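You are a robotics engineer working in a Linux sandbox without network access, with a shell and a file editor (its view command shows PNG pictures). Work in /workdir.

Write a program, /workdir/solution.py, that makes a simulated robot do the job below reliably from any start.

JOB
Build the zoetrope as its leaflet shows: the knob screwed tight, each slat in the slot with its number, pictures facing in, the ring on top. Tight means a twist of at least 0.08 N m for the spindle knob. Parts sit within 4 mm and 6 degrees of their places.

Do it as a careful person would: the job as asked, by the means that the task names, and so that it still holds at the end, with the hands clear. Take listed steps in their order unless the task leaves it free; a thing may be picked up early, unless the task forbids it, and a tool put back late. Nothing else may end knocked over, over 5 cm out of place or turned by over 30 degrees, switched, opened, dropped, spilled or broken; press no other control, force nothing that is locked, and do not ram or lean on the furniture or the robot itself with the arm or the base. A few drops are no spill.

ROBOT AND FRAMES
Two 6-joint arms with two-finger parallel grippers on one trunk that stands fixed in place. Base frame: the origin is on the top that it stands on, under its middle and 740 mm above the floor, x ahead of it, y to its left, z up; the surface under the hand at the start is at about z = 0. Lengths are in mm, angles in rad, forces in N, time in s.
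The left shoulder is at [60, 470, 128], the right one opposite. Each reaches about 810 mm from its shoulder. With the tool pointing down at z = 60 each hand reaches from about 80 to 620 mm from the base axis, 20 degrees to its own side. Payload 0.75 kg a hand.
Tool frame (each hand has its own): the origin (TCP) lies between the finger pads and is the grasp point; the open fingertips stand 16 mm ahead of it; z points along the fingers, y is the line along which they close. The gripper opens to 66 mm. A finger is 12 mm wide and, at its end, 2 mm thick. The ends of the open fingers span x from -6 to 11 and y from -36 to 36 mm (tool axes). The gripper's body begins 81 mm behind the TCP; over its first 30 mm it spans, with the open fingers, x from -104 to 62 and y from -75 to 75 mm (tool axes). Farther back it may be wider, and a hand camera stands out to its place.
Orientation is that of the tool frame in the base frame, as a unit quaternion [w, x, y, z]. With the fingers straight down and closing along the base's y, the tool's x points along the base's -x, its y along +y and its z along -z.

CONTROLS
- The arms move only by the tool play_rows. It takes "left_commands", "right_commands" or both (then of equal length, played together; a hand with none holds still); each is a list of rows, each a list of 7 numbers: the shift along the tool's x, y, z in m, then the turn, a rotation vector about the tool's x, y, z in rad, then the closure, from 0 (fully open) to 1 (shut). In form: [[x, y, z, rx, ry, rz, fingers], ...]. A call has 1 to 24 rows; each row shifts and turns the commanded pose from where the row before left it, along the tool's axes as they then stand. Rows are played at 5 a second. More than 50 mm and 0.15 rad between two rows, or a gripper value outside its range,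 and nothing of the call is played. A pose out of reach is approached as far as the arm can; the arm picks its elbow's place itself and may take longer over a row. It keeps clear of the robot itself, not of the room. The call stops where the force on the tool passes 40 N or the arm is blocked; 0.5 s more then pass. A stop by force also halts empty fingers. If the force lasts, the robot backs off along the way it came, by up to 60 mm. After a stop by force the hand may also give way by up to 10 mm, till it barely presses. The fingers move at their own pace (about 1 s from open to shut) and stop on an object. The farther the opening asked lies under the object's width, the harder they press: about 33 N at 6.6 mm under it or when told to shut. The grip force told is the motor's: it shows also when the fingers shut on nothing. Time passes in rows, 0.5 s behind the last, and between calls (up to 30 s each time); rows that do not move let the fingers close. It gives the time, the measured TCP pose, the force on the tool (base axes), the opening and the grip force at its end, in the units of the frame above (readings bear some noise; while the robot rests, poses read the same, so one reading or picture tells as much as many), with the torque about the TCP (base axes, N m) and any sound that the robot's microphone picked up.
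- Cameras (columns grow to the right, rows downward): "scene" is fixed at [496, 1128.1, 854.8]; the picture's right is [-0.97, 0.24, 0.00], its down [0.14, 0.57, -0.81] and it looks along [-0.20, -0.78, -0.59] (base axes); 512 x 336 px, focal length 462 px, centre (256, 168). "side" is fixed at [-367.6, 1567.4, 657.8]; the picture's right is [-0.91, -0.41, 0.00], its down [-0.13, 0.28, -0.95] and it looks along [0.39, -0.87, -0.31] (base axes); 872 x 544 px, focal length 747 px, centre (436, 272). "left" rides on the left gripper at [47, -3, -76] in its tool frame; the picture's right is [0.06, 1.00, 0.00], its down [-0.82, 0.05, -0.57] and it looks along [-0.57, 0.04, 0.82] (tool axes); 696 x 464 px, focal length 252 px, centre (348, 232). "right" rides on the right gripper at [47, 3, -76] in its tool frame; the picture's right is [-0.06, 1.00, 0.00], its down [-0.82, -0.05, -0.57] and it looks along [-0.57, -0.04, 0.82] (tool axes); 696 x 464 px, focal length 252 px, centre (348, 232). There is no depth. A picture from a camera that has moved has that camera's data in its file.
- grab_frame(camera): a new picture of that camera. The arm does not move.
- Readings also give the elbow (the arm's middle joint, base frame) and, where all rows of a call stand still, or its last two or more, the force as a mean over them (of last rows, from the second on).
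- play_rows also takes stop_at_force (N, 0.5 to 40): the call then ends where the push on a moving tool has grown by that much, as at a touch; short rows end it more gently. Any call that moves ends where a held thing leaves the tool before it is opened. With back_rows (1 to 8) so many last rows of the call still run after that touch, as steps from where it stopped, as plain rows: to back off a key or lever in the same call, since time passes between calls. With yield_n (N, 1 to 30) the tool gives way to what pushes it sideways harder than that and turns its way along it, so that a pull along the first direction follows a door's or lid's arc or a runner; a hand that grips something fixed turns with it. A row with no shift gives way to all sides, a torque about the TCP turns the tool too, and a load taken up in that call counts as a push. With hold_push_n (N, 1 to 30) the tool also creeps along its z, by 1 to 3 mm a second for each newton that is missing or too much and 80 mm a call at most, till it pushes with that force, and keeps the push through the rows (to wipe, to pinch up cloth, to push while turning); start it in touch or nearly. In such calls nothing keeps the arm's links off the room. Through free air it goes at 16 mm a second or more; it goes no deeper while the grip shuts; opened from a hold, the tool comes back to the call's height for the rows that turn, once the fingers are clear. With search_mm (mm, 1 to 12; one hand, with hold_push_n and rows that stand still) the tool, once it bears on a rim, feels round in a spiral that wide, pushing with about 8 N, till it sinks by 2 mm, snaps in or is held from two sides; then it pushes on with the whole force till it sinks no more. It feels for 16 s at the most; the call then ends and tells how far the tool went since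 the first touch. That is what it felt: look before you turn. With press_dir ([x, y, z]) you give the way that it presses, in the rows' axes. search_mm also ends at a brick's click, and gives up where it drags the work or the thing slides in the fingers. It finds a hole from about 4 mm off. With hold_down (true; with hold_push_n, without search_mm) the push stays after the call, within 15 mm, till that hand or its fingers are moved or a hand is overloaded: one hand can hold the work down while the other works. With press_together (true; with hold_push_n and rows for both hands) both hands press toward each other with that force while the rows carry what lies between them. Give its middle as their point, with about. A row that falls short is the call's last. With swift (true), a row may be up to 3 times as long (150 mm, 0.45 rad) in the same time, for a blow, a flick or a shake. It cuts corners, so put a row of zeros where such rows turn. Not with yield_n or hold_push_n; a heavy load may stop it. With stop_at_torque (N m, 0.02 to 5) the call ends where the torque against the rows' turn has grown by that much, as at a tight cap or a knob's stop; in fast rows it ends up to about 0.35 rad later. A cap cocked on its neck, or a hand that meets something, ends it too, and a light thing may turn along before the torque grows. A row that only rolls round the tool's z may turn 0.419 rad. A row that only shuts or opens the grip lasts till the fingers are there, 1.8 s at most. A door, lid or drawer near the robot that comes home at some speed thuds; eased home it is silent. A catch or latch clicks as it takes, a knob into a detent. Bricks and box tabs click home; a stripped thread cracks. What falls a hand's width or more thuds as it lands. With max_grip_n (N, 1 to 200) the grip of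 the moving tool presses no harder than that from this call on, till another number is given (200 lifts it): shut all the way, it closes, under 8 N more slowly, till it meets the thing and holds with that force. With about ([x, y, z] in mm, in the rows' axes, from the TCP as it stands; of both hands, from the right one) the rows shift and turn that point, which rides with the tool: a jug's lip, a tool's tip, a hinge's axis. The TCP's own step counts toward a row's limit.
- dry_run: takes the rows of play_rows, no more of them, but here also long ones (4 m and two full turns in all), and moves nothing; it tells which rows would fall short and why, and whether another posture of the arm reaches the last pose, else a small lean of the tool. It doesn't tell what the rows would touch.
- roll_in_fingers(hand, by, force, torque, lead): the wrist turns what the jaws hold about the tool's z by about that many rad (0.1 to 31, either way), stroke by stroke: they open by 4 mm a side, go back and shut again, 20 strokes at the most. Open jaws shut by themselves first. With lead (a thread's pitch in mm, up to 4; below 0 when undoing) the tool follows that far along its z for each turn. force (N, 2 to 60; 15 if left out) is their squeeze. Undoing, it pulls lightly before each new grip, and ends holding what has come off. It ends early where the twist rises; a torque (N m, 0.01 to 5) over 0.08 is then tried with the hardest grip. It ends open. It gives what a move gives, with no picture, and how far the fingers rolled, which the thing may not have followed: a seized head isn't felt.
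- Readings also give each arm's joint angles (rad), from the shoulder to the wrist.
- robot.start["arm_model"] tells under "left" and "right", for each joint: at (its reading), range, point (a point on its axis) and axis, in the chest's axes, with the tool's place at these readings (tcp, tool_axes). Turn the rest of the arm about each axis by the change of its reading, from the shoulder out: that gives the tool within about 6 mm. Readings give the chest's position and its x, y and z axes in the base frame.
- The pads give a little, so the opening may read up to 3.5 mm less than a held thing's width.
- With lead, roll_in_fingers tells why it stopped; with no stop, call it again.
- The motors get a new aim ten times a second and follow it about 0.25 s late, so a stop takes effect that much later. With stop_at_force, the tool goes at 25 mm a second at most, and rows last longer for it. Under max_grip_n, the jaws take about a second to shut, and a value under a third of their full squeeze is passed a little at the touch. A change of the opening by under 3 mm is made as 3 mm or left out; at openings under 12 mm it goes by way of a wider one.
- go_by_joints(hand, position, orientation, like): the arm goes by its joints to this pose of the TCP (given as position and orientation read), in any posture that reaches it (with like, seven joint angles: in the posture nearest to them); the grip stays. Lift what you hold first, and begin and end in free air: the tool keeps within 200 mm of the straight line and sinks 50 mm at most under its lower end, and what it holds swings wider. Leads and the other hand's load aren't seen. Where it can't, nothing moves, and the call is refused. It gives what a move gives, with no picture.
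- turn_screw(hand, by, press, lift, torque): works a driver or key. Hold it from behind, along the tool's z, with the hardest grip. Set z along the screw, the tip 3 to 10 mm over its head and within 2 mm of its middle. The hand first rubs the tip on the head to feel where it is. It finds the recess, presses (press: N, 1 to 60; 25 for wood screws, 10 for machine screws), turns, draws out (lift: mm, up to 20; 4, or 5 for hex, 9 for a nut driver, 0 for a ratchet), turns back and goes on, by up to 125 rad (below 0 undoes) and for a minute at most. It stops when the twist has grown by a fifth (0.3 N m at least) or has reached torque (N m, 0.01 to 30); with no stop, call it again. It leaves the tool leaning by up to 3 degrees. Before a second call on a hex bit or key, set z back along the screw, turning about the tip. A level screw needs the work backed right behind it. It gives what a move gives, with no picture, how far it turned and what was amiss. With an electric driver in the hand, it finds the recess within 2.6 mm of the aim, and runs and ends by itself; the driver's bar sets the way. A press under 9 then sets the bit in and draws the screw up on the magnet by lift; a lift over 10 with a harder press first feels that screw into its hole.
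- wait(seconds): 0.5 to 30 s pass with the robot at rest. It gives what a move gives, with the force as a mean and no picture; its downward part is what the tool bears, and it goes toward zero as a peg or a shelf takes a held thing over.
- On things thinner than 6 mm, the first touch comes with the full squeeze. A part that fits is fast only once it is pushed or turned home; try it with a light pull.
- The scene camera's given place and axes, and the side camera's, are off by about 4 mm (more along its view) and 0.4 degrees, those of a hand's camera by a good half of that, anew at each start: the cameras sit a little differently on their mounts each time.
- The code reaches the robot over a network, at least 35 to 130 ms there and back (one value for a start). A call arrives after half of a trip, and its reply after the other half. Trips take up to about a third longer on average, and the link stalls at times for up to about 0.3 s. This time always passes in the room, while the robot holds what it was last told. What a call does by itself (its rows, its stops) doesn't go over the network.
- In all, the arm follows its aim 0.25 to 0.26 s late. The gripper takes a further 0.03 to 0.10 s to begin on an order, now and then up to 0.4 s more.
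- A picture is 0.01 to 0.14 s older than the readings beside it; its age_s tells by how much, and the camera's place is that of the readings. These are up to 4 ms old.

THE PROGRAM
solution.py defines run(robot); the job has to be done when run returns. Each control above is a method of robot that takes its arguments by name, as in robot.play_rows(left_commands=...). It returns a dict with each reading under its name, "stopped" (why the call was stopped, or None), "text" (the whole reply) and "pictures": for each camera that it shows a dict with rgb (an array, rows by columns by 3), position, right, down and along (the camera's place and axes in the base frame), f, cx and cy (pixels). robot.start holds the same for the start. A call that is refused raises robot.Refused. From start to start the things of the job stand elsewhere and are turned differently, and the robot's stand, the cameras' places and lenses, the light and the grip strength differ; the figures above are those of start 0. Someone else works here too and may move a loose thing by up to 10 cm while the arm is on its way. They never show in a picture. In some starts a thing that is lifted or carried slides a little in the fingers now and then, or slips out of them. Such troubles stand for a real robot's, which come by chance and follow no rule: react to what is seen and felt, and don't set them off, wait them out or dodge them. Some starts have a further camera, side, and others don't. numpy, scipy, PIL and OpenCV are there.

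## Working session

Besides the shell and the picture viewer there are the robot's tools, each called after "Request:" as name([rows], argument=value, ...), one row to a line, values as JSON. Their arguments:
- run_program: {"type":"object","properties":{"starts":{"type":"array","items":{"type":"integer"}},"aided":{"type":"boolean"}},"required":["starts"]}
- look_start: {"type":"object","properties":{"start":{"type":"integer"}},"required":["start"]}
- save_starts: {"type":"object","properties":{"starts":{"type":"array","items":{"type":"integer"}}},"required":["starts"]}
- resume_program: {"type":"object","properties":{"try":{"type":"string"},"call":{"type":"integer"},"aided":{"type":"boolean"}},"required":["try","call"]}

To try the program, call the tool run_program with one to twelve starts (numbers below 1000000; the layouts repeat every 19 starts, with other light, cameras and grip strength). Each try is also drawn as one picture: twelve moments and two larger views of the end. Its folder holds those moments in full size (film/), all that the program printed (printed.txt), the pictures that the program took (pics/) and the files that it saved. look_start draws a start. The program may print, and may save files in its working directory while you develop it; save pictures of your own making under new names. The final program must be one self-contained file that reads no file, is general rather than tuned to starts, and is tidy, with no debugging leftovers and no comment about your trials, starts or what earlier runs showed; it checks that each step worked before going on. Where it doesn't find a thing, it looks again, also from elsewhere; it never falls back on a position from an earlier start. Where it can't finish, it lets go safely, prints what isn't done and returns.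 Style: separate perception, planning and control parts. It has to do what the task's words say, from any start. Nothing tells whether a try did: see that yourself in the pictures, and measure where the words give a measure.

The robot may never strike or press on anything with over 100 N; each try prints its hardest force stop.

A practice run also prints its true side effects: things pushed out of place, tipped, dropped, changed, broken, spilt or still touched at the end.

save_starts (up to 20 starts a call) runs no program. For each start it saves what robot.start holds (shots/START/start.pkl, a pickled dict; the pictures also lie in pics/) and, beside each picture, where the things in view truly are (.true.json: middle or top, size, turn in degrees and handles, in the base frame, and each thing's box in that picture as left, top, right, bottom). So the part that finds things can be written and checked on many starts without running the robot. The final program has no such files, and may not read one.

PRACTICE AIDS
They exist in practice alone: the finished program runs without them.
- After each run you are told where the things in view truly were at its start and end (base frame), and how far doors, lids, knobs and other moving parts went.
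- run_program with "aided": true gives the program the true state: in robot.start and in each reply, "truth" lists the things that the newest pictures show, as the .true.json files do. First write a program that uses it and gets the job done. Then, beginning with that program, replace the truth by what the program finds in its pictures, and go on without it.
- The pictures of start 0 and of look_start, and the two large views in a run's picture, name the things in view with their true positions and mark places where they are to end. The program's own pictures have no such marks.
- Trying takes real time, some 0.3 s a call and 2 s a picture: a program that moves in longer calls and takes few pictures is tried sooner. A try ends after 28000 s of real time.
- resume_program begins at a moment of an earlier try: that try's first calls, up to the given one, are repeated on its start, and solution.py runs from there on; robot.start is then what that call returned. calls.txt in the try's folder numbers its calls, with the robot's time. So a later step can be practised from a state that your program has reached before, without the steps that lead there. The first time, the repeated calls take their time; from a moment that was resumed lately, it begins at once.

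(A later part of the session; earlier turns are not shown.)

```bash
cd /workdir; cat src/25_shapes.py src/30_find.py
```

```text
# ======================================================================================
# Perception: the parts and their outlines, each in its own frame (z up its axis from its underside)
# ======================================================================================

FOOT_RADIUS, FOOT_RIM, COLLAR_RADIUS, COLLAR_TOP = 61.6, 9.7, 12.4, 36.0
SPINDLE_RADIUS, SPINDLE_TOP = 3.87, 95.0
DISC_RADIUS, RIM_INNER, RIM_TOP, HUB_RADIUS, HUB_TOP, BORE = 78.0, 60.15, 16.0, 11.85, 26.0, 4.3
SLOT_RADIUS, SLOT_LENGTH, SLOT_WIDTH = 68.15, 30.8, 3.5
SLAT_THICKNESS, SLAT_WIDTH, SLAT_HEIGHT, SLOT_DEPTH = 3.0, 30.0, 85.0, 11.5
RING_RADIUS, RING_INNER, RING_HEIGHT = 77.8, 60.9, 16.0
RACK_PITCH, RACK_BAR, BOARD_TOP = 54.0, 21.0, 9.0
BOARD_NEAR, BOARD_FAR, BOARD_HALF = -255.0, 25.0, 165.0     # from the middle of its row of slats
LEAFLET_HALF, LEAFLET_LEAN, LEAFLET_DEPTH, LEAFLET_HEIGHT = 210.0, 134.0, 193.0, 265.0
FINGER_TIP, PAD_MIDDLE, FULL_GAP = 16.0, 3.5, 66.0
NUMBERS = range(1, 13)
SEATS = {"foot": 0.0, "bearing": COLLAR_TOP, "disc": 48.0, "spacer": 74.0, "knob": 86.0, "ring": 125.0}
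RACK_PLACES = [pose((0, (i - 2.5) * RACK_PITCH, BOARD_TOP)) for i in range(6)]

Tube = namedtuple("Tube", "radius height bore tint contrast")
TUBES = {"bearing": Tube(13.0, 12.0, BORE, "brass", OUT_OF_BRASS),
         "spacer": Tube(9.5, 12.0, BORE, "white", OUT_OF_WHITE),
         "knob": Tube(13.1, 15.8, 0.0, "red", OUT_OF_RED)}


def finger_outline(gap):
    edges = []
    for mirror in (np.array([1, 1, 1]), np.array([1, -1, 1])):
        for first, second, outward, count in (((12.9, 10.8, -4), (9, 1.6, 16), (1, 0.3, 0.3), 12),
                                              ((9, 0, 16), (-0.96, 0, 16), (0, -1, 0.3), 8),
                                              ((-0.96, 0, 16), (-7.87, 1.8, -4), (-0.3, -1, 0), 12)):
            ends = [(np.array(end) + Y * gap / 2) * mirror for end in (first, second)]
            edges.append(line_edge(*ends, np.array(outward) * mirror, OUT_OF_DARK, count, inset=0.15))
    return joined(edges)


def finger_hulls(gap):
    """Two convex bodies for each finger that together cover its picture."""
    tip = [(9, 0, 16), (9, 1.6, 16), (-1, 0, 16), (-20, 4, -40), (20, 4, -40), (20, 27, -40), (-20, 27, -40)]
    root = [(24, 2, -42), (24, 30, -42), (-20, 2, -42), (20, 2, -66), (20, 30, -66), (-20, 2, -66)]
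    return [(np.array(body) + Y * gap / 2) * (1, sign, 1) for sign in (1, -1) for body in (tip, root)]


def foot_base_outline(eye):
    return joined([circle_edge(FOOT_RADIUS, 0, OUT_OF_GREEN, 120, 0.5, eye, 1),
                   circle_edge(FOOT_RADIUS, FOOT_RIM, OUT_OF_GREEN, 120, 1.0, eye, -1)])


def spindle_outline(eye, bare_from):
    return joined(flank_edges(SPINDLE_RADIUS, bare_from + 3, SPINDLE_TOP - 8, ANY_STEP, 14, eye, 0.5)
                  + [circle_edge(SPINDLE_RADIUS - 1, SPINDLE_TOP, ANY_STEP, 12, 0.2, eye, -1)])


def foot_outline(eye):
    return joined([foot_base_outline(eye), spindle_outline(eye, COLLAR_TOP),
                   circle_edge(COLLAR_RADIUS, COLLAR_TOP, ANY_STEP, 32, 0.7, eye, 1)])


def slot_frame(number):
    """A slot's mouth in the disc's frame (slot 12 lies along x): x outward, z up."""
    angle = -number * math.pi / 6
    return pose(SLOT_RADIUS * toward(angle) + RIM_TOP * Z, turn(angle * Z))


def slot_outline(number):
    half_x, half_y = X * SLOT_WIDTH / 2, Y * SLOT_LENGTH / 2
    edges = [line_edge(s * half_x - half_y, s * half_x + half_y, s * X, OUT_OF_DARK, 6) for s in (1, -1)]
    edges += [line_edge(s * half_y - half_x, s * half_y + half_x, s * Y, OUT_OF_DARK, 2, inset=0.4) for s in (1, -1)]
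    return placed(joined(edges), slot_frame(number))


SLOT_OUTLINES = {number: slot_outline(number) for number in NUMBERS}


def disc_outline(eye, slots=NUMBERS, bare_hub=True):
    edges = [SLOT_OUTLINES[number] for number in slots]
    edges += [circle_edge(DISC_RADIUS, RIM_TOP, ANY_STEP, 144, 0.25), circle_edge(RIM_INNER, RIM_TOP, ANY_STEP, 120, 0.2)]
    if bare_hub:
        edges += [circle_edge(BORE, HUB_TOP, OUT_OF_DARK, 16), circle_edge(HUB_RADIUS, HUB_TOP, ANY_STEP, 24, 0.5)]
    else:
        edges.append(circle_edge(DISC_RADIUS, 0, ANY_STEP, 144, 0.2, eye, 1))
    return joined(edges)


def tube_outline(eye, tube):
    """A short cylinder seen from anywhere, with a bore unless that is 0."""
    radius, height, bore, _, contrast = tube
    radial = rim(48)
    wall = (radial @ eye - radius) / length(eye)
    edges = flank_edges(radius, 0, height, contrast, 5, eye)
    for level, normal in ((0, -Z), (height, Z)):
        face = (eye - level * Z) @ normal > 0
        circle = (radial * radius + level * Z, np.cross(Z, radial))
        if face:
            edges.append(edge(*circle, radial, contrast, 1.0, wall < -0.03))
            edges.append(edge(*circle, radial, ANY_STEP, 0.5, wall > 0.15))
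            if bore:
                edges.append(circle_edge(bore, level, OUT_OF_DARK, 16))
        else:
            edges.append(edge(*circle, normal, contrast, 0.5, wall > 0.1))
    return joined(edges)


def ring_outline(eye):
    return joined([circle_edge(RING_RADIUS, RING_HEIGHT, OUT_OF_RED, 144, 1.0, eye, -1),
                   circle_edge(RING_RADIUS, 0, OUT_OF_RED, 144, 0.3, eye, 1),
                   circle_edge(RING_INNER, RING_HEIGHT, ANY_STEP, 120, 0.5)])


def slat_outline(eye, low=0.0, high=SLAT_HEIGHT):
    """The silhouette of a slat between two heights; its picture faces along -x."""
    half = np.array([SLAT_THICKNESS, SLAT_WIDTH, SLAT_HEIGHT]) / 2
    eye, edges = eye - half[2] * Z, []
    for along, (first, second) in enumerate(((1, 2), (0, 2), (0, 1))):
        for one, other in itertools.product((-1, 1), repeat=2):
            if (one * eye[first] > half[first]) != (other * eye[second] > half[second]):
                outward = one * np.eye(3)[first] + other * np.eye(3)[second]
                middle, reach = outward * half + half[2] * Z, np.eye(3)[along] * half
                edges.append(line_edge(middle - reach, middle + reach, outward, OUT_OF_DARK, (3, 10, 24)[along],
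                                       inset=(0.3, 0.08, 0.02)[along]))
    outline = joined(edges)
    return Outline(*(part[np.abs(outline.points[:, 2] - (low + high) / 2) < (high - low) / 2 + 0.01] for part in outline))


def rack_outline(eye):
    return joined([placed(slat_outline(eye - place[:3, 3], RACK_BAR - BOARD_TOP + 2), place) for place in RACK_PLACES])


def drum(radius, low, high, count=16):
    return np.r_[rim(count) * radius + low * Z, rim(count) * radius + high * Z]


def box(xs, ys, zs):
    return np.array(list(itertools.product(xs, ys, zs)), float)


def bodies(name):
    """The corners of convex bodies that together make up a thing; a number stands for that slat."""
    if name in TUBES:
        return [drum(TUBES[name].radius, 0, TUBES[name].height)]
    if name == "foot":
        return [drum(FOOT_RADIUS, 0, FOOT_RIM + 2), drum(COLLAR_RADIUS, 0, COLLAR_TOP, 8),
                drum(SPINDLE_RADIUS, 0, SPINDLE_TOP, 6)]
    if name == "disc":
        return [drum(DISC_RADIUS, 0, RIM_TOP, 24), drum(HUB_RADIUS, 0, HUB_TOP, 8)]
    if name == "ring":
        wall = box((RING_INNER, RING_RADIUS + 1), (-13, 13), (0, RING_HEIGHT))
        return [wall @ turn(step * 20 * DEG * Z) for step in range(18)]
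    if name == "leaflet":
        return [np.array([(x, y, z) for y in (-LEAFLET_HALF, LEAFLET_HALF)
                          for x, z in ((0, 0), (LEAFLET_LEAN, LEAFLET_HEIGHT), (LEAFLET_DEPTH, 0))])]
    return [box((-SLAT_THICKNESS / 2, SLAT_THICKNESS / 2), (-SLAT_WIDTH / 2, SLAT_WIDTH / 2), (0, SLAT_HEIGHT))]


def middle_of(name, frame):
    return carry(frame, np.concatenate(bodies(name)).mean(0))


def board_outline(eye):
    """The near edge and the sides of a board's top."""
    corners = [(x, y, BOARD_TOP) for x, y in ((0, -BOARD_HALF), (BOARD_NEAR, -BOARD_HALF),
                                              (BOARD_NEAR, BOARD_HALF), (0, BOARD_HALF))]
    return joined([line_edge(first, second, outward, OUT_OF_WOOD, 40, 0.3, 0.02)
                   for first, second, outward in zip(corners, corners[1:], (-Y, -X, Y))])


# ======================================================================================
# Perception: finding the parts in a picture
# ======================================================================================

def slot_marks(view, height):
    """Dark dashes of a slot's size: their middles, their crosswise directions and their pixels."""
    grey = cv2.GaussianBlur(view.rgb.mean(2), (0, 0), 0.7)
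    ground = cv2.morphologyEx(grey, cv2.MORPH_CLOSE, np.ones((17, 17), np.uint8))
    marks = []
    for darkness in (0.5, 0.62, 0.75):
        for pixels in blobs((grey < darkness * ground) & (ground > 70) & (view.hidden == 0), 12, 2500):
            flat = view.at_height(pixels, height)[:, :2]
            variances, directions = np.linalg.eigh(np.cov(flat.T))
            width, span = np.sqrt(12 * np.abs(variances))
            if 22 < span < 40 and width < 8 and all(length(flat.mean(0) - mark[0]) > 6 for mark in marks):
                marks.append((flat.mean(0), directions[:, 0], pixels.mean(0)))
    return marks


def spot_disc(view, height):
    """A rough pose of the disc, up to a twelfth of a turn, with its slots' middles and their pixels."""
    marks = slot_marks(view, height + RIM_TOP)
    if len(marks) < 5:
        return None
    votes = np.array([middle + sign * SLOT_RADIUS * across for middle, across, _ in marks for sign in (1, -1)])
    near = np.linalg.norm(votes[:, None] - votes[None], axis=2) < 18
    agreed = np.nonzero(near[near.sum(1).argmax()])[0]
    if len(agreed) < 5:
        return None
    centre = votes[agreed].mean(0)
    angles = np.array([heading(marks[vote // 2][0] - centre) for vote in agreed])
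    yaw = np.angle(np.exp(12j * angles).mean()) / 12
    points = np.array([slot_frame(-round((angle - yaw) / (30 * DEG)))[:3, 3] for angle in angles])
    return pose((*centre, height), turn(yaw * Z)), points, np.array([marks[vote // 2][2] for vote in agreed])


def tint_at(view, tint, points):
    """The tint at some points, and whether they are in sight."""
    pixels = view.project(points)
    seen = view.shows(pixels, 1)
    spots = np.round(pixels * seen[..., None]).astype(int)
    return view.tint(tint)[spots[..., 1], spots[..., 0]] * seen, seen


def mean_tint(views, tint, points, frames, unseen):
    """For each of a thing's possible frames, the mean tint at its points; near unseen where few are in sight."""
    world = (np.asarray(points) @ frames[:, :3, :3].swapaxes(1, 2) + frames[:, None, :3, 3]).astype(np.float32)
    values, seen = (np.sum(part, (0, 2)) for part in zip(*(tint_at(view, tint, world) for view in views)))
    doubt = 0.25 * len(points)
    return (values + doubt * unseen) / (seen + doubt)


def frames_round(frame, xs, ys, yaws=(0.0,)):
    """A grid of frames, shifted and turned level from one."""
    shifts = np.array([(x, y, 0) for x in xs for y in ys])
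    frames = np.array([np.tile(pose(frame[:3, 3], turn(yaw * Z) @ frame[:3, :3]), (len(shifts), 1, 1)) for yaw in yaws])
    frames[..., :3, 3] += shifts
    return frames.reshape(-1, 4, 4)


def scan(views, tint, borders, frames, step, yaw_step=0.0):
    """The frame, refined between the given ones, at which a tint best fills a thing and stops at its borders.

    Each border is a pair: points just inside the thing and points just outside.
    """
    for scale in (0.4, 0.15, 0):
        scores = np.mean([mean_tint(views, tint, inside, frames, 0.0) - mean_tint(views, tint, outside, frames, 0.5)
                          for inside, outside in borders], 0)
        best, steps = frames[scores.argmax()], scale * np.arange(-3, 4)
        frames = frames_round(best, step * steps, step * steps, np.unique(yaw_step * steps))
    return best, float(scores.max())


def table_grid(height, step):
    return frames_round(pose(height * Z), np.arange(0, 720, step), np.arange(-620, 620, step))


def spot_foot(views):
    inside = np.r_[rim(12) * 50, rim(6) * 30] + FOOT_RIM * Z
    frame, score = scan(views, "green", [(inside, rim(16) * 78)], table_grid(0, 14), 14)
    return frame if score > 0.3 else None


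def spot_ring(views):
    inside, outside = rim(24) * 69 + RING_HEIGHT * Z, np.r_[rim(12) * 98, rim(8) * 42] + RING_HEIGHT / 2 * Z
    frame, score = scan(views, "red", [(inside, outside)], table_grid(BOARD_TOP, 10), 10)
    return frame if score > 0.45 else None


def spot_board(views, sign):
    """The frame of the board to the left (sign 1) or right, at the middle of its row of slats."""
    def near_edge(insets):
        return box(BOARD_NEAR + insets, np.linspace(-150, 150, 10), [BOARD_TOP])

    def sides(insets):
        return box(np.linspace(-240, 0, 8), np.r_[BOARD_HALF - insets, insets - BOARD_HALF], [BOARD_TOP])

    borders = [(points(np.array([5, 14])), points(np.array([-5, -14]))) for points in (near_edge, sides)]
    frames = frames_round(pose(), np.arange(300, 620, 10), sign * np.arange(120, 480, 10), np.arange(-16, 17, 4) * DEG)
    frame, score = scan(views, "wood", borders, frames, 10, 4 * DEG)
    return frame if score > 0.35 else None


def leaflet_points(across, up):
    """Points of the leaflet's front, in a frame at the middle of its lower edge; up runs from 0 to 1."""
    return np.array([(rise * LEAFLET_LEAN, y, rise * LEAFLET_HEIGHT) for y in across for rise in up])


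def spot_leaflet(views):
    def border(inset):
        half = LEAFLET_HALF - inset
        return np.r_[leaflet_points(np.linspace(-190, 190, 12), [inset / LEAFLET_HEIGHT]),
                     leaflet_points((-half, half), np.linspace(0.05, 0.9, 7))]

    frames = frames_round(pose(), np.arange(380, 700, 10), np.arange(-200, 200, 10), np.arange(-12, 13, 4) * DEG)
    frame, score = scan(views, "white", [(border(9), border(-9))], frames, 10, 4 * DEG)
    return frame if score > 0.1 else None


def roundness(image, radii):
    """For each point of a colour image, how well its edges run round that point at all these radii (in pixels)."""
    slopes = cv2.Sobel(image, -1, 1, 0) + 1j * cv2.Sobel(image, -1, 0, 1)
    field = (slopes ** 2).sum(2) / ((np.abs(slopes) ** 2).sum(2) + 40 ** 2)
    steps, scores = np.arange(-int(max(radii)) - 1, int(max(radii)) + 2), []
    offsets = steps + 1j * steps[:, None]
    for radius in radii:
        band = np.maximum(0, 1 - np.abs(np.abs(offsets) - radius))
        kernel = band / band.sum() * np.exp(2j * np.angle(offsets))
        scores.append(cv2.filter2D(field.real, -1, kernel.real) + cv2.filter2D(field.imag, -1, kernel.imag))
    return np.maximum(np.min(scores, 0), 0)


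def spot_tubes(views, tube, floor, cell=1.5):
    """Places where a lone patch of a small part's colour and size shows, or its round top; the likeliest first."""
    ground = np.stack(np.meshgrid(np.arange(-60, 760, cell), np.arange(-660, 660, cell), 0, indexing="ij"), -1)[:, :, 0]
    ground[..., 2] = floor(ground) + tube.height
    size, totals, weights = round(1.5 * tube.radius / cell) | 1, 0, 0.3
    for view in views:
        tint, seen = (image.astype(np.float32) for image in tint_at(view, tube.tint, ground))
        seen = cv2.blur(seen, (size, size))
        inner = cv2.blur(tint, (size, size)) / np.maximum(seen, 0.6)
        round_it = [np.roll(inner, step, (0, 1)) for step in np.round(rim(10)[:, :2] * (2 * tube.radius + 10) / cell).astype(int)]
        score = np.maximum(inner - np.sort(round_it, 0)[-2], 0)
        if tube.bore:
            circles = roundness(view.sample(view.project(ground)), (tube.radius / cell, tube.bore / cell))
            score += 2 * np.maximum(circles - 0.25, 0) * np.minimum(1, inner / 0.1) * (seen > 0.9)
        weight = seen * np.minimum(1, (300 / np.linalg.norm(ground - view.eye, axis=2)) ** 3)
        totals += weight * cv2.GaussianBlur(cv2.dilate(score.astype(np.float32), np.ones((5, 5))), (0, 0), 1)
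        weights += weight
    scores, places = totals / weights, []
    while scores.max() > 0.08 and len(places) < 8:
        best = np.unravel_index(scores.argmax(), scores.shape)
        places.append((ground[best] - tube.height * Z, float(scores[best])))
        scores[np.linalg.norm(ground - ground[best], axis=2) < 22] = 0
    return places


def slat_tips(view, frame):
    """The corners that end the edge-on picture of a slat in the hand, and their pixels."""
    near = np.sign(carry(inverse(frame), view.eye)[1]) * SLAT_WIDTH / 2
    corners = np.array([(0, near, 0), (0, -near, SLAT_HEIGHT)])
    expected, found = view.project(carry(frame, corners)), []
    along, across = np.meshgrid(np.arange(-26, 26.1, 0.5), np.arange(-12, 12.1, 0.5))
    for corner, pixel, way in zip(corners, expected, unit(expected - expected[::-1])):
        pixels = pixel + along[..., None] * way + across[..., None] * (-way[1], way[0])
        light = cv2.blur(np.log(np.maximum(view.sample(pixels).mean(2), 0) + 20), (5, 5))
        step = np.roll(light, -4, 1) - np.roll(light, 4, 1)
        aside = round(SLAT_THICKNESS * view.focal / length(carry(frame, corner) - view.eye) + 4)
        score = np.minimum(np.roll(step, 2, 0), np.roll(step, -2, 0))
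        score -= np.maximum(0, np.maximum(np.roll(step, aside, 0), np.roll(step, -aside, 0)))
        score *= (np.abs(along) < 23) * np.exp(-(along / 25) ** 2 - (across / 3.5) ** 2)
        if score.max() > 0.05:
            peak = np.maximum(score - 0.7 * score.max(), 0) * (np.abs(along - along.flat[score.argmax()]) < 3)
            found.append(np.r_[corner, np.tensordot(peak, pixels) / peak.sum()])
    return np.hsplit(np.reshape(found, (-1, 5)), [3])


def table_cast(view):
    """The factors that give the grey table its usual colour in this picture, or None where little of it shows."""
    ground = box(np.arange(0, 700, 12), np.arange(-500, 500, 12), [0])
    pixels = view.project(ground)
    pixels = np.round(pixels[view.shows(pixels) & (np.linalg.norm(ground - view.eye, axis=1) < 600)]).astype(int)
    seen = view.rgb[pixels[:, 1], pixels[:, 0]]
    grey = seen[(seen.min(1) > 0.72 * seen.max(1)) & (seen.max(1) > 60) & (seen.max(1) < 245)]
    return np.median((0.96, 1, 0.96) * grey[:, 1:2] / grey, 0) if len(grey) > 200 else None


def fit_rack(view, board, reach):
    """The fit of a board's row of slats, looked for up to so far behind and before where it is expected."""
    guesses = [guess for shift in np.arange(-reach, reach + 1, 12) for guess in jogged(board @ pose(shift * X), 6)]
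    covariance = spread(np.array([0.3, 0.3, 1.5]) * DEG, (6 + reach, 6, 1.5))
    return best_fit([view], rack_outline, board, covariance, guesses, (6, 4, 3, 2, 1.5))


def jogged(frame, step):
    """A frame and its level neighbours."""
    return [shifted(frame, shift) for shift in np.r_[[0 * Z], rim(6) * step]]


def tube_colour(view, tube, frame):
    """How much more a small part's tint shows on its upper side than round it."""
    lying = tilt_of(frame) > 45 * DEG
    if lying:
        inside = carry(frame, Z * np.linspace(0.2, 0.8, 4)[:, None] * tube.height) + tube.radius * unit(Z - frame[:3, 2] * frame[2, 2])
    else:
        inside = carry(frame, rim(12) * (tube.radius + tube.bore) / 2 + tube.height * Z)
    outside = carry(frame, tube.height / 2 * Z) + rim(16) * (tube.radius + 9)
    (inner, inner_seen), (outer, outer_seen) = tint_at(view, tube.tint, inside), tint_at(view, tube.tint, outside)
    return np.median(inner[inner_seen]) - np.median(outer[outer_seen]) if inner_seen.any() and outer_seen.any() else 0


def fit_tube(view, tube, place):
    """How well a small part that stands or lies near a place on the floor explains the picture, and its frame."""
    starts = [(pose(place), spread(0.7 * DEG, (5, 5, 0.4)), 4)]
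    for yaw in np.arange(0, 180, 30) * DEG:
        frame = pose(place + tube.radius * Z, turn(yaw * Z) @ turn(math.pi / 2 * Y)) @ pose(-tube.height / 2 * Z)
        starts.append((frame, spread(np.array([0.7, 0.7, 15]) * DEG, (5, 5, 0.4)), 5))
    fits = [best_fit([view], lambda eye: tube_outline(eye, tube), start, covariance, jogged(start, step), (5, 3, 2, 1.5))
            for start, covariance, step in starts]
    return max(((fit.share * min(1, fit.count / 20) * min(1, tube_colour(view, tube, fit.pose) / 0.12), fit.pose)
                for fit in fits), key=lambda option: option[0])
```

```bash
cd /workdir; cat src/35_read.py src/40_filter.py src/45_scene.py src/50_plan.py
```

```text
# ======================================================================================
# Perception: reading the numbers on the slats and on the disc's dial
# ======================================================================================

# Pen strokes of the digits; each point is two hex figures, 0 to 8 across and 0 to 12 upward.
STROKES = ("4c 2b 19 06 13 21 40 61 73 86 79 6b 4c", "1a 4c 40,10 80", "19 2b 4c 6b 79 67 23 00 80",
           "0b 1c 4c 7b 79 57 46 65 83 61 40 21 02", "60 6c 03 83", "7c 0c 17 48 77 84 71 40 11 02",
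           "6b 4c 1b 08 13 31 40 61 84 67 48 05", "0c 8c 45 30",
           "46 27 0a 1c 4c 7c 89 67 46 15 03 11 40 71 83 75 46", "11 40 61 84 89 6b 4c 1b 08 25 44 87")
DIAL_RADIUS, DIAL_FLOOR, DIAL_TYPE = 45.5, 7.0, 11.0
SLAT_NUMBER_HEIGHT, SLAT_TYPE = 69.0, 15.5


def number_image(number):
    """A number in ink on blank paper, 28 pixels tall on a sheet of 36 by 48."""
    image, figures = np.zeros((144, 192), np.float32), str(number)
    for place, figure in enumerate(figures):
        for stroke in STROKES[int(figure)].split(","):
            points = np.array([(int(x, 16) - 4, 6 - int(y, 16)) for x, y in stroke.split()])
            points = points * (8.3 - 0.8 * len(figures), 8) + (96 + 76 * (place - (len(figures) - 1) / 2), 72)
            cv2.polylines(image, [points.astype(np.int32)], False, 1, 17)
    return cv2.GaussianBlur(cv2.resize(image, (48, 36), interpolation=cv2.INTER_AREA), (0, 0), 1.3)


NUMBER_IMAGES = {number: number_image(number) for number in NUMBERS}


def likeness(view, middle, right, up, height, numbers):
    """How well print of this height at this place matches each number; zeros where it is out of sight."""
    columns, rows = np.meshgrid(np.arange(-27.5, 28), np.arange(-22.5, 23))
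    pixels = view.project(middle + (columns[..., None] * right - rows[..., None] * up) * height / 28)
    if view.shows(pixels).mean() < 0.9:
        return np.zeros(len(numbers))
    ink = -view.sample(pixels).mean(2)
    return np.array([cv2.matchTemplate(ink, NUMBER_IMAGES[n], cv2.TM_CCOEFF_NORMED).max() for n in numbers])


def read_slat(view, slat):
    """How well a slat's face matches each of the twelve numbers."""
    middle = carry(slat, (-SLAT_THICKNESS / 2, 0, SLAT_NUMBER_HEIGHT))
    return likeness(view, middle, -slat[:3, 1], slat[:3, 2], SLAT_TYPE, NUMBERS)


def read_dial(view, disc):
    """The disc's frame turned by whole slots till its numbers match, or None where the reading is unsure."""
    frames = [disc @ pose(axes=turn(step * 30 * DEG * Z)) for step in range(12)]
    scores = np.array([sum(max(0.0, likeness(view, carry(frame, DIAL_RADIUS * toward(-n * 30 * DEG) + DIAL_FLOOR * Z),
                                             -frame[:3, 1], frame[:3, 0], DIAL_TYPE, [n])[0] - 0.4) for n in NUMBERS)
                       for frame in frames])
    second, best = np.sort(scores)[-2:]
    return frames[scores.argmax()] if best > 1.5 * second + 0.4 else None


# ======================================================================================
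# Perception: calibrating the arms against the things that their cameras see
# ======================================================================================

class Calibration:
    """A Kalman filter over both arms' errors and the poses of the landmarks (the foot and the disc)."""

    PICTURE_NOISE = spread(0.06 * DEG, 0.15)

    def __init__(self, chains):
        self.chains = chains
        size = len(Chain.ERRORS)
        self.block = {"left": slice(0, size), "right": slice(size, 2 * size),
                      "foot": slice(2 * size, 2 * size + 6), "disc": slice(2 * size + 6, 2 * size + 12)}
        self.errors = {side: np.zeros(size) for side in SIDES}
        self.landmarks, self.misfit = {}, 0.0
        self.covariance = np.diag(np.r_[Chain.ERRORS, Chain.ERRORS, np.ones(12)] ** 2)

    def mount(self, side):
        """The camera's pose in its tool's frame."""
        return twisted(CAMERA[side], self.errors[side][Chain.MOUNT])

    def true_tool(self, side, joints, read):
        return self.chains[side].distortion(joints, self.errors[side]) @ read

    def joints_for(self, side, tool, margin=0.0):
        """The joint readings at which the tool truly is at this pose, or None."""
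        chain, read = self.chains[side], tool
        for _ in range(3):
            joints = chain.solve(read)
            if joints is None:
                return None
            read = inverse(chain.distortion(joints, self.errors[side])) @ tool
        return chain.solve(read, margin)

    def refresh(self, view):
        """Gives a hand's view the poses that follow from the present estimate."""
        view.tool = self.true_tool(view.side, view.joints, view.read)
        view.camera = view.tool @ self.mount(view.side)
        return view

    def set_landmark(self, name, frame, covariance):
        block = self.block[name]
        self.landmarks[name] = frame
        self.covariance[block, :] = self.covariance[:, block] = 0
        self.covariance[block, block] = covariance

    def loosen(self, name, covariance):
        self.covariance[self.block[name], self.block[name]] += covariance

    def distrust(self, side):
        self.covariance[self.block[side], self.block[side]] += np.diag(Chain.ERRORS ** 2) / 4

    def sensitivity(self, view, point, name=None):
        """How the apparent pose of a thing at this point changes with the state, and the picture's own noise."""
        def moved_to_point(origin):
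            return np.block([[np.eye(3), np.zeros((3, 3))], [cross_matrix(origin - point), np.eye(3)]])

        arm = self.chains[view.side].distortion_slopes(view.joints, self.errors[view.side])
        arm = moved_to_point(np.zeros(3)) @ arm
        from_eye = moved_to_point(view.eye)
        arm[:, Chain.MOUNT] = from_eye @ np.kron(np.eye(2), view.tool[:3, :3])
        slopes = np.zeros((6, len(self.covariance)))
        slopes[:, self.block[view.side]] = -arm
        if name:
            slopes[:, self.block[name]] = np.eye(6)
        return slopes, from_eye @ self.PICTURE_NOISE @ from_eye.T

    def doubt(self, view, point, name=None):
        """Covariance of the pose at which a thing appears in a view."""
        slopes, noise = self.sensitivity(view, point, name)
        return slopes @ self.covariance @ slopes.T + noise

    def observe(self, view, name, fit):
        """Learns from a landmark's fit. False where it disagrees too much with what is known."""
        slopes, noise = self.sensitivity(view, fit.pose[:3, 3], name)
        noise = noise + 0.002 * slopes @ self.covariance @ slopes.T
        return self.update(fit, twist_between(self.landmarks[name], fit.pose), slopes, noise)

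    def observe_fingers(self, side, fit):
        """Learns the mount from a fit of the fingers, made in the tool's frame."""
        slopes = np.zeros((6, len(self.covariance)))
        slopes[:, self.block[side]][:, Chain.MOUNT] = -np.block(
            [[np.eye(3), np.zeros((3, 3))], [cross_matrix(self.mount(side)[:3, 3]), np.eye(3)]])
        return self.update(fit, twist_between(np.eye(4), fit.pose), slopes, spread(1 * DEG, 0.3))

    def update(self, fit, surprise, slopes, noise):
        values, vectors = np.linalg.eigh(fit.information)
        known = values > 1e-6
        root = (vectors[:, known] * np.sqrt(values[known])).T
        surprise = root @ surprise + vectors[:, known].T @ fit.gradient / np.sqrt(values[known])
        slopes = root @ slopes
        variance = slopes @ self.covariance @ slopes.T + root @ noise @ root.T + np.eye(len(root))
        self.misfit = float(surprise @ np.linalg.solve(variance, surprise))
        if self.misfit > 60:
            return False
        gain = np.linalg.solve(variance * max(1.0, self.misfit / 15), slopes @ self.covariance).T
        change = gain @ surprise
        self.covariance = self.covariance - gain @ slopes @ self.covariance
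        self.covariance = (self.covariance + self.covariance.T) / 2
        for side in SIDES:
            self.errors[side] = self.errors[side] + change[self.block[side]]
        for name, frame in self.landmarks.items():
            self.landmarks[name] = twisted(frame, change[self.block[name]])
        return True


# ======================================================================================
# Perception: what is known of the table
# ======================================================================================

class Scene:
    """Where each thing is, and how far the zoetrope is built. Slats go by their numbers."""

    def __init__(self, calibration):
        self.landmarks = calibration.landmarks
        self.places = {}            # things that lie or stand loose
        self.hints = {}             # where a thing that is not yet found may be
        self.boards = {}
        self.mounted = ["foot"]     # in the order of building

    @property
    def base(self):
        """The landmark that tells where the spindle is."""
        return "disc" if "disc" in self.mounted else "foot"

    @property
    def axis(self):
        return self.landmarks[self.base][:3, 3] * (1, 1, 0)

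    def seat(self, name):
        """Where a part belongs."""
        if name in NUMBERS:
            return self.landmarks["disc"] @ slot_frame(name) @ pose(-SLOT_DEPTH * Z)
        return pose(self.axis + SEATS[name] * Z)

    def frame(self, name):
        """Where a thing is, or None."""
        if name in self.mounted and name != self.base:
            return self.seat(name)
        return self.landmarks.get(name, self.places.get(name))

    def forget(self, name):
        """Drops a loose thing's place, keeping it as a hint."""
        frame = self.landmarks.pop(name, self.places.pop(name, None))
        if frame is not None:
            self.hints[name] = [frame[:3, 3]]

    def turn_disc(self, angle):
        """Notes that the disc has turned, and with it whatever stands on it."""
        motion = turned_about(self.axis, angle * Z)
        for frames in (self.places, self.landmarks):
            frames.update({name: motion @ frame for name, frame in frames.items()
                           if name != "foot" and length((frame[:3, 3] - self.axis)[:2]) < DISC_RADIUS})

    def things(self, but=()):
        frames = {name: self.frame(name) for name in [*self.mounted, *self.landmarks, *self.places] if name not in but}
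        return {name: frame for name, frame in frames.items() if frame is not None}

    def hulls(self, but=()):
        return [carry(frame, body) for name, frame in self.things(but).items() for body in bodies(name)]

    def floor(self, points, skirt=0.0):
        """The height of the table or board under some points; skirt widens the boards."""
        height = np.zeros(np.shape(points)[:-1])
        for board in self.boards.values():
            x, y, _ = np.moveaxis(carry(inverse(board), points), -1, 0)
            over = (x > BOARD_NEAR - skirt) & (x < BOARD_FAR + skirt) & (np.abs(y) < BOARD_HALF + skirt)
            height = np.maximum(height, BOARD_TOP * over)
        return height

    def shape(self, name):
        """The outline that a thing shows as the building stands."""
        if name in TUBES:
            return lambda eye: tube_outline(eye, TUBES[name])
        if name == "foot" and "bearing" in self.mounted:
            return lambda eye: joined([foot_base_outline(eye), spindle_outline(eye, SEATS["disc"])])
        if name == "disc":
            slots = [number for number in NUMBERS if number not in self.mounted]
            return lambda eye: disc_outline(eye, slots, name not in self.mounted)
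        return {"foot": foot_outline, "ring": ring_outline}.get(name, lambda eye: slat_outline(eye, 14))


# ======================================================================================
# Planning: room to move
# ======================================================================================

WALL = -602.0           # the y beyond which the room's wall may stand
ELBOW_SWING = 75.0      # how far an upper arm may lean out to its side
FIXTURES = [drum(50, 0, 100), drum(25, 100, 500)]       # the robot's mast
ARM_BASE = [drum(108, 0, 8), drum(68, 0, 170)]
RACK = box((-10, 10), (-BOARD_HALF, BOARD_HALF), (BOARD_TOP, RACK_BAR))
BOARD_EDGES = np.r_[box(np.arange(BOARD_NEAR, BOARD_FAR, 5), (-BOARD_HALF, BOARD_HALF), [BOARD_TOP]),
                    box((BOARD_NEAR, BOARD_FAR), np.arange(-BOARD_HALF, BOARD_HALF + 1, 5), [BOARD_TOP])]


def surface(hulls, spacing):
    """Points spread over the faces of convex bodies."""
    points = []
    for corners in hulls:
        for a, b, c in corners[ConvexHull(corners).simplices]:
            count = 1 + int(max(length(b - a), length(c - a), length(c - b)) / spacing)
            points += [a + ((b - a) * i + (c - a) * j) / count for i in range(count + 1) for j in range(count + 1 - i)]
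    points = np.array(points)
    return points[np.unique(np.round(points / spacing), axis=0, return_index=True)[1]]


@functools.lru_cache(None)
def surface_of(name):
    special = {"mast": FIXTURES, "arm base": ARM_BASE, "rack": [RACK], "hand": hand_hulls(FULL_GAP)}
    return surface(special.get(name) or bodies(name), 14 if name in ("leaflet", "mast", "arm base", "hand") else 5)


def hand_hulls(gap):
    """The two fingers, the gripper's body and the wrist."""
    finger = np.concatenate([box(xs, (gap / 2, gap / 2 + thickness), [z]) for xs, thickness, z in (
        ((-1, 9), 2, FINGER_TIP), ((-8, 13), 11, -4), ((-20, 20), 27, -40), ((-20, 24), 30, -80))])
    return [finger, finger * (1, -1, 1), box((-104, 62), (-75, 75), (-79, -150)), box((-45, 45), (-45, 45), (-150, -245))]


class Room:
    """Tells how near a hand, with what it holds, comes to the things round it."""

    def __init__(self, scene, cloud, hulls):
        self.scene, self.cloud, self.corners = scene, cloud.astype(np.float32), np.concatenate(hulls)
        self.planes = [np.unique(np.round(ConvexHull(hull).equations, 4), axis=0).astype(np.float32) for hull in hulls]
        self.extent = self.corners.min(0) - 60, self.corners.max(0) + 60

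    def side_gap(self, tool):
        local = (self.cloud - tool[:3, 3].astype(np.float32)) @ tool[:3, :3].astype(np.float32)
        local = local[((local > self.extent[0]) & (local < self.extent[1])).all(1)].T
        to_wall = min(60.0, carry(tool, self.corners)[:, 1].min() - WALL)
        return min(float((planes[:, :3] @ local + planes[:, 3:]).max(0).min(initial=to_wall)) for planes in self.planes)

    def floor_gap(self, tool, skirt=2.0):
        corners = carry(tool, self.corners)
        return float((corners[:, 2] - self.scene.floor(corners, skirt)).min())

    def gap(self, tool):
        return min(self.side_gap(tool), self.floor_gap(tool) - 8)


class Planner:
    """Chooses poses for the hands, and ways between them."""

    MARGINS = (22.0, 13.0, 6.0)

    def __init__(self, scene, arms):
        self.scene, self.arms = scene, arms

    def cloud(self, but=()):
        """Points on everything that stands on the table."""
        frames = [*self.scene.things(but).items(), ("mast", pose()), *(("rack", b) for b in self.scene.boards.values())]
        frames += [("arm base", pose(arm.chain.shoulder * (1, 1, 0))) for arm in self.arms]
        return np.concatenate([carry(frame, surface_of(name)) for name, frame in frames])

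    def room(self, arm, gap=None, but=(), other_hand=True):
        clouds, hulls = [self.cloud([*but, *(each.load for each in self.arms)])], hand_hulls(arm.gap if gap is None else gap)
        for other in self.arms:
            if other is not arm and other_hand:
                clouds.append(carry(other.tool, surface_of("hand")))
                if other.load:
                    clouds.append(carry(other.tool @ other.in_hand, surface_of(other.load)))
        if arm.load:
            hulls.append(carry(arm.in_hand, np.concatenate(bodies(arm.load))))
        return Room(self.scene, np.concatenate(clouds), hulls)

    def effort(self, arm, tool):
        """How awkward a pose is for an arm; infinite where it is out of reach."""
        joints = arm.calibration.joints_for(arm.side, tool, 0.07)
        if joints is None or joints[4] < 0.25 or arm.chain.elbow_swing(joints) > ELBOW_SWING:
            return math.inf
        bend = joints[2] - arm.chain.kink
        cost = 4 * max(0, 1.15 - bend) ** 2 + 2 * max(0, bend - 2.4) ** 2 + 0.12 * joints[5] ** 2 + 0.3 * joints[3] ** 2
        return cost + 3 * sum(np.abs(joints - shunned).max() < 0.2 for shunned in arm.shunned)

    def best_pose(self, arm, options, room, enough=10.0):
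        """Of (cost, pose, stand-off) options, the cheapest with room, as (cost, pose); or (inf, None)."""
        best = math.inf, None
        for cost, tool, off in sorted(options, key=lambda option: option[0]):
            if cost >= best[0]:
                break
            if room.floor_gap(tool) < 0.5:
                continue
            cost += max(self.effort(arm, end) for end in (tool, shifted(tool, off)))
            if cost < best[0]:
                gap = min(room.side_gap(shifted(tool, off * share)) for share in (0, 0.3, 0.6, 1))
                cost += 6 * max(0, 1 - gap / enough) ** 2 + sum(room.floor_gap(tool, skirt) < 0 for skirt in (5, 8, 12))
                if gap > 0.15 * enough and cost < best[0]:
                    best = cost, tool
        return best

    def viewpoint(self, arm, point, distance, swing=0.0, lean=10 * DEG, row=105):
        """A pose from which the hand's camera has a point in its open upper part, or None."""
        ray = CAMERA[arm.side][:3, :3] @ unit([0, (row - 232) / 252, 1])
        facing, options = heading(point - arm.chain.shoulder) + swing, []
        for yaw, tip, far in itertools.product(np.arange(-180, 180, 20) * DEG, np.arange(-30, 50, 15) * DEG, (1, 1.3)):
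            axes = tool_axes(facing + yaw, lean + tip)
            tool = pose(point - axes @ (CAMERA[arm.side][:3, 3] + far * distance * ray), axes)
            options.append((yaw ** 2 + 3 * tip ** 2 + 3 * (far - 1), tool, 0 * Z))
        return self.best_pose(arm, options, self.room(arm), 40)[1]

    def route(self, arm, goal):
        """Joint angles through which the arm reaches the goal's with as much room to spare as can be had."""
        room = self.room(arm)
        for margin in self.MARGINS:
            corners = self.route_with(arm, goal, room, margin)
            if corners:
                return corners
        raise Trouble(f"the {arm.side} hand has no free way")

    def route_with(self, arm, goal, room, margin):
        """The shortest way that keeps a margin from things, except near ends that are nearer to them; or None."""
        def true_tool(joints):
            return arm.calibration.true_tool(arm.side, joints, arm.chain.forward(joints))

        def apart(first, second):
            twist = twist_between(first, second)
            return length(twist[3:]) + 130 * length(twist[:3])

        def spare(joints):
            tool = true_tool(joints)
            needed = min(margin, *(gap - 3 + margin / 110 * apart(end, tool) for end, gap in ends))
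            return min(room.gap(tool) - needed, ELBOW_SWING + 12 - arm.chain.elbow_swing(joints))

        def is_open(first, second):
            span, share = 600 * np.abs(second - first)[:3].sum() + 250 * np.abs(second - first)[3:].sum() + 1, 0.0
            while share < 1:
                extra = spare(first + share * (second - first))
                if extra < 0:
                    return False
                share += (10 + extra) / span
            return True

        ends = [(tool, room.gap(tool)) for tool in (arm.tool, true_tool(goal))]
        if is_open(arm.joints, goal):
            return [goal]
        nodes = [arm.joints, goal] + [via for via in self.vias(arm, goal) if spare(via) > 0]
        places = np.array([arm.chain.forward(node)[:3, 3] for node in nodes]) * (1, 1, 1.6)
        costs = np.linalg.norm(places[:, None] - places, axis=2) + 30
        costs += 40 * np.linalg.norm(np.array(nodes)[:, None] - nodes, axis=2)
        checked = set()
        while True:
            before, path = dijkstra(costs, indices=0, return_predecessors=True)[1], [1]
            if before[1] < 0:
                return None
            while path[0]:
                path.insert(0, before[path[0]])
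            for leg in set(zip(path, path[1:])) - checked:
                checked.add(leg)
                if not is_open(nodes[leg[0]], nodes[leg[1]]):
                    costs[leg] = 0
                    break
            else:
                return [nodes[index] for index in path[1:]]

    def vias(self, arm, goal):
        """Joint angles of poses along the way, raised and drawn in."""
        for share in (0, 0.25, 0.5, 0.75, 1):
            tool = arm.chain.forward(arm.joints + share * (goal - arm.joints))
            out = (tool[:3, 3] - arm.chain.shoulder) * (1, 1, 0)
            for rise, radius in itertools.product((0, 35, 80, 150), (length(out), length(out) - 60, 390, 290)):
                joints = arm.chain.solve(shifted(tool, rise * Z + unit(out) * radius - out), 0.05)
                if joints is not None and (rise or radius != length(out)):
                    yield joints
```

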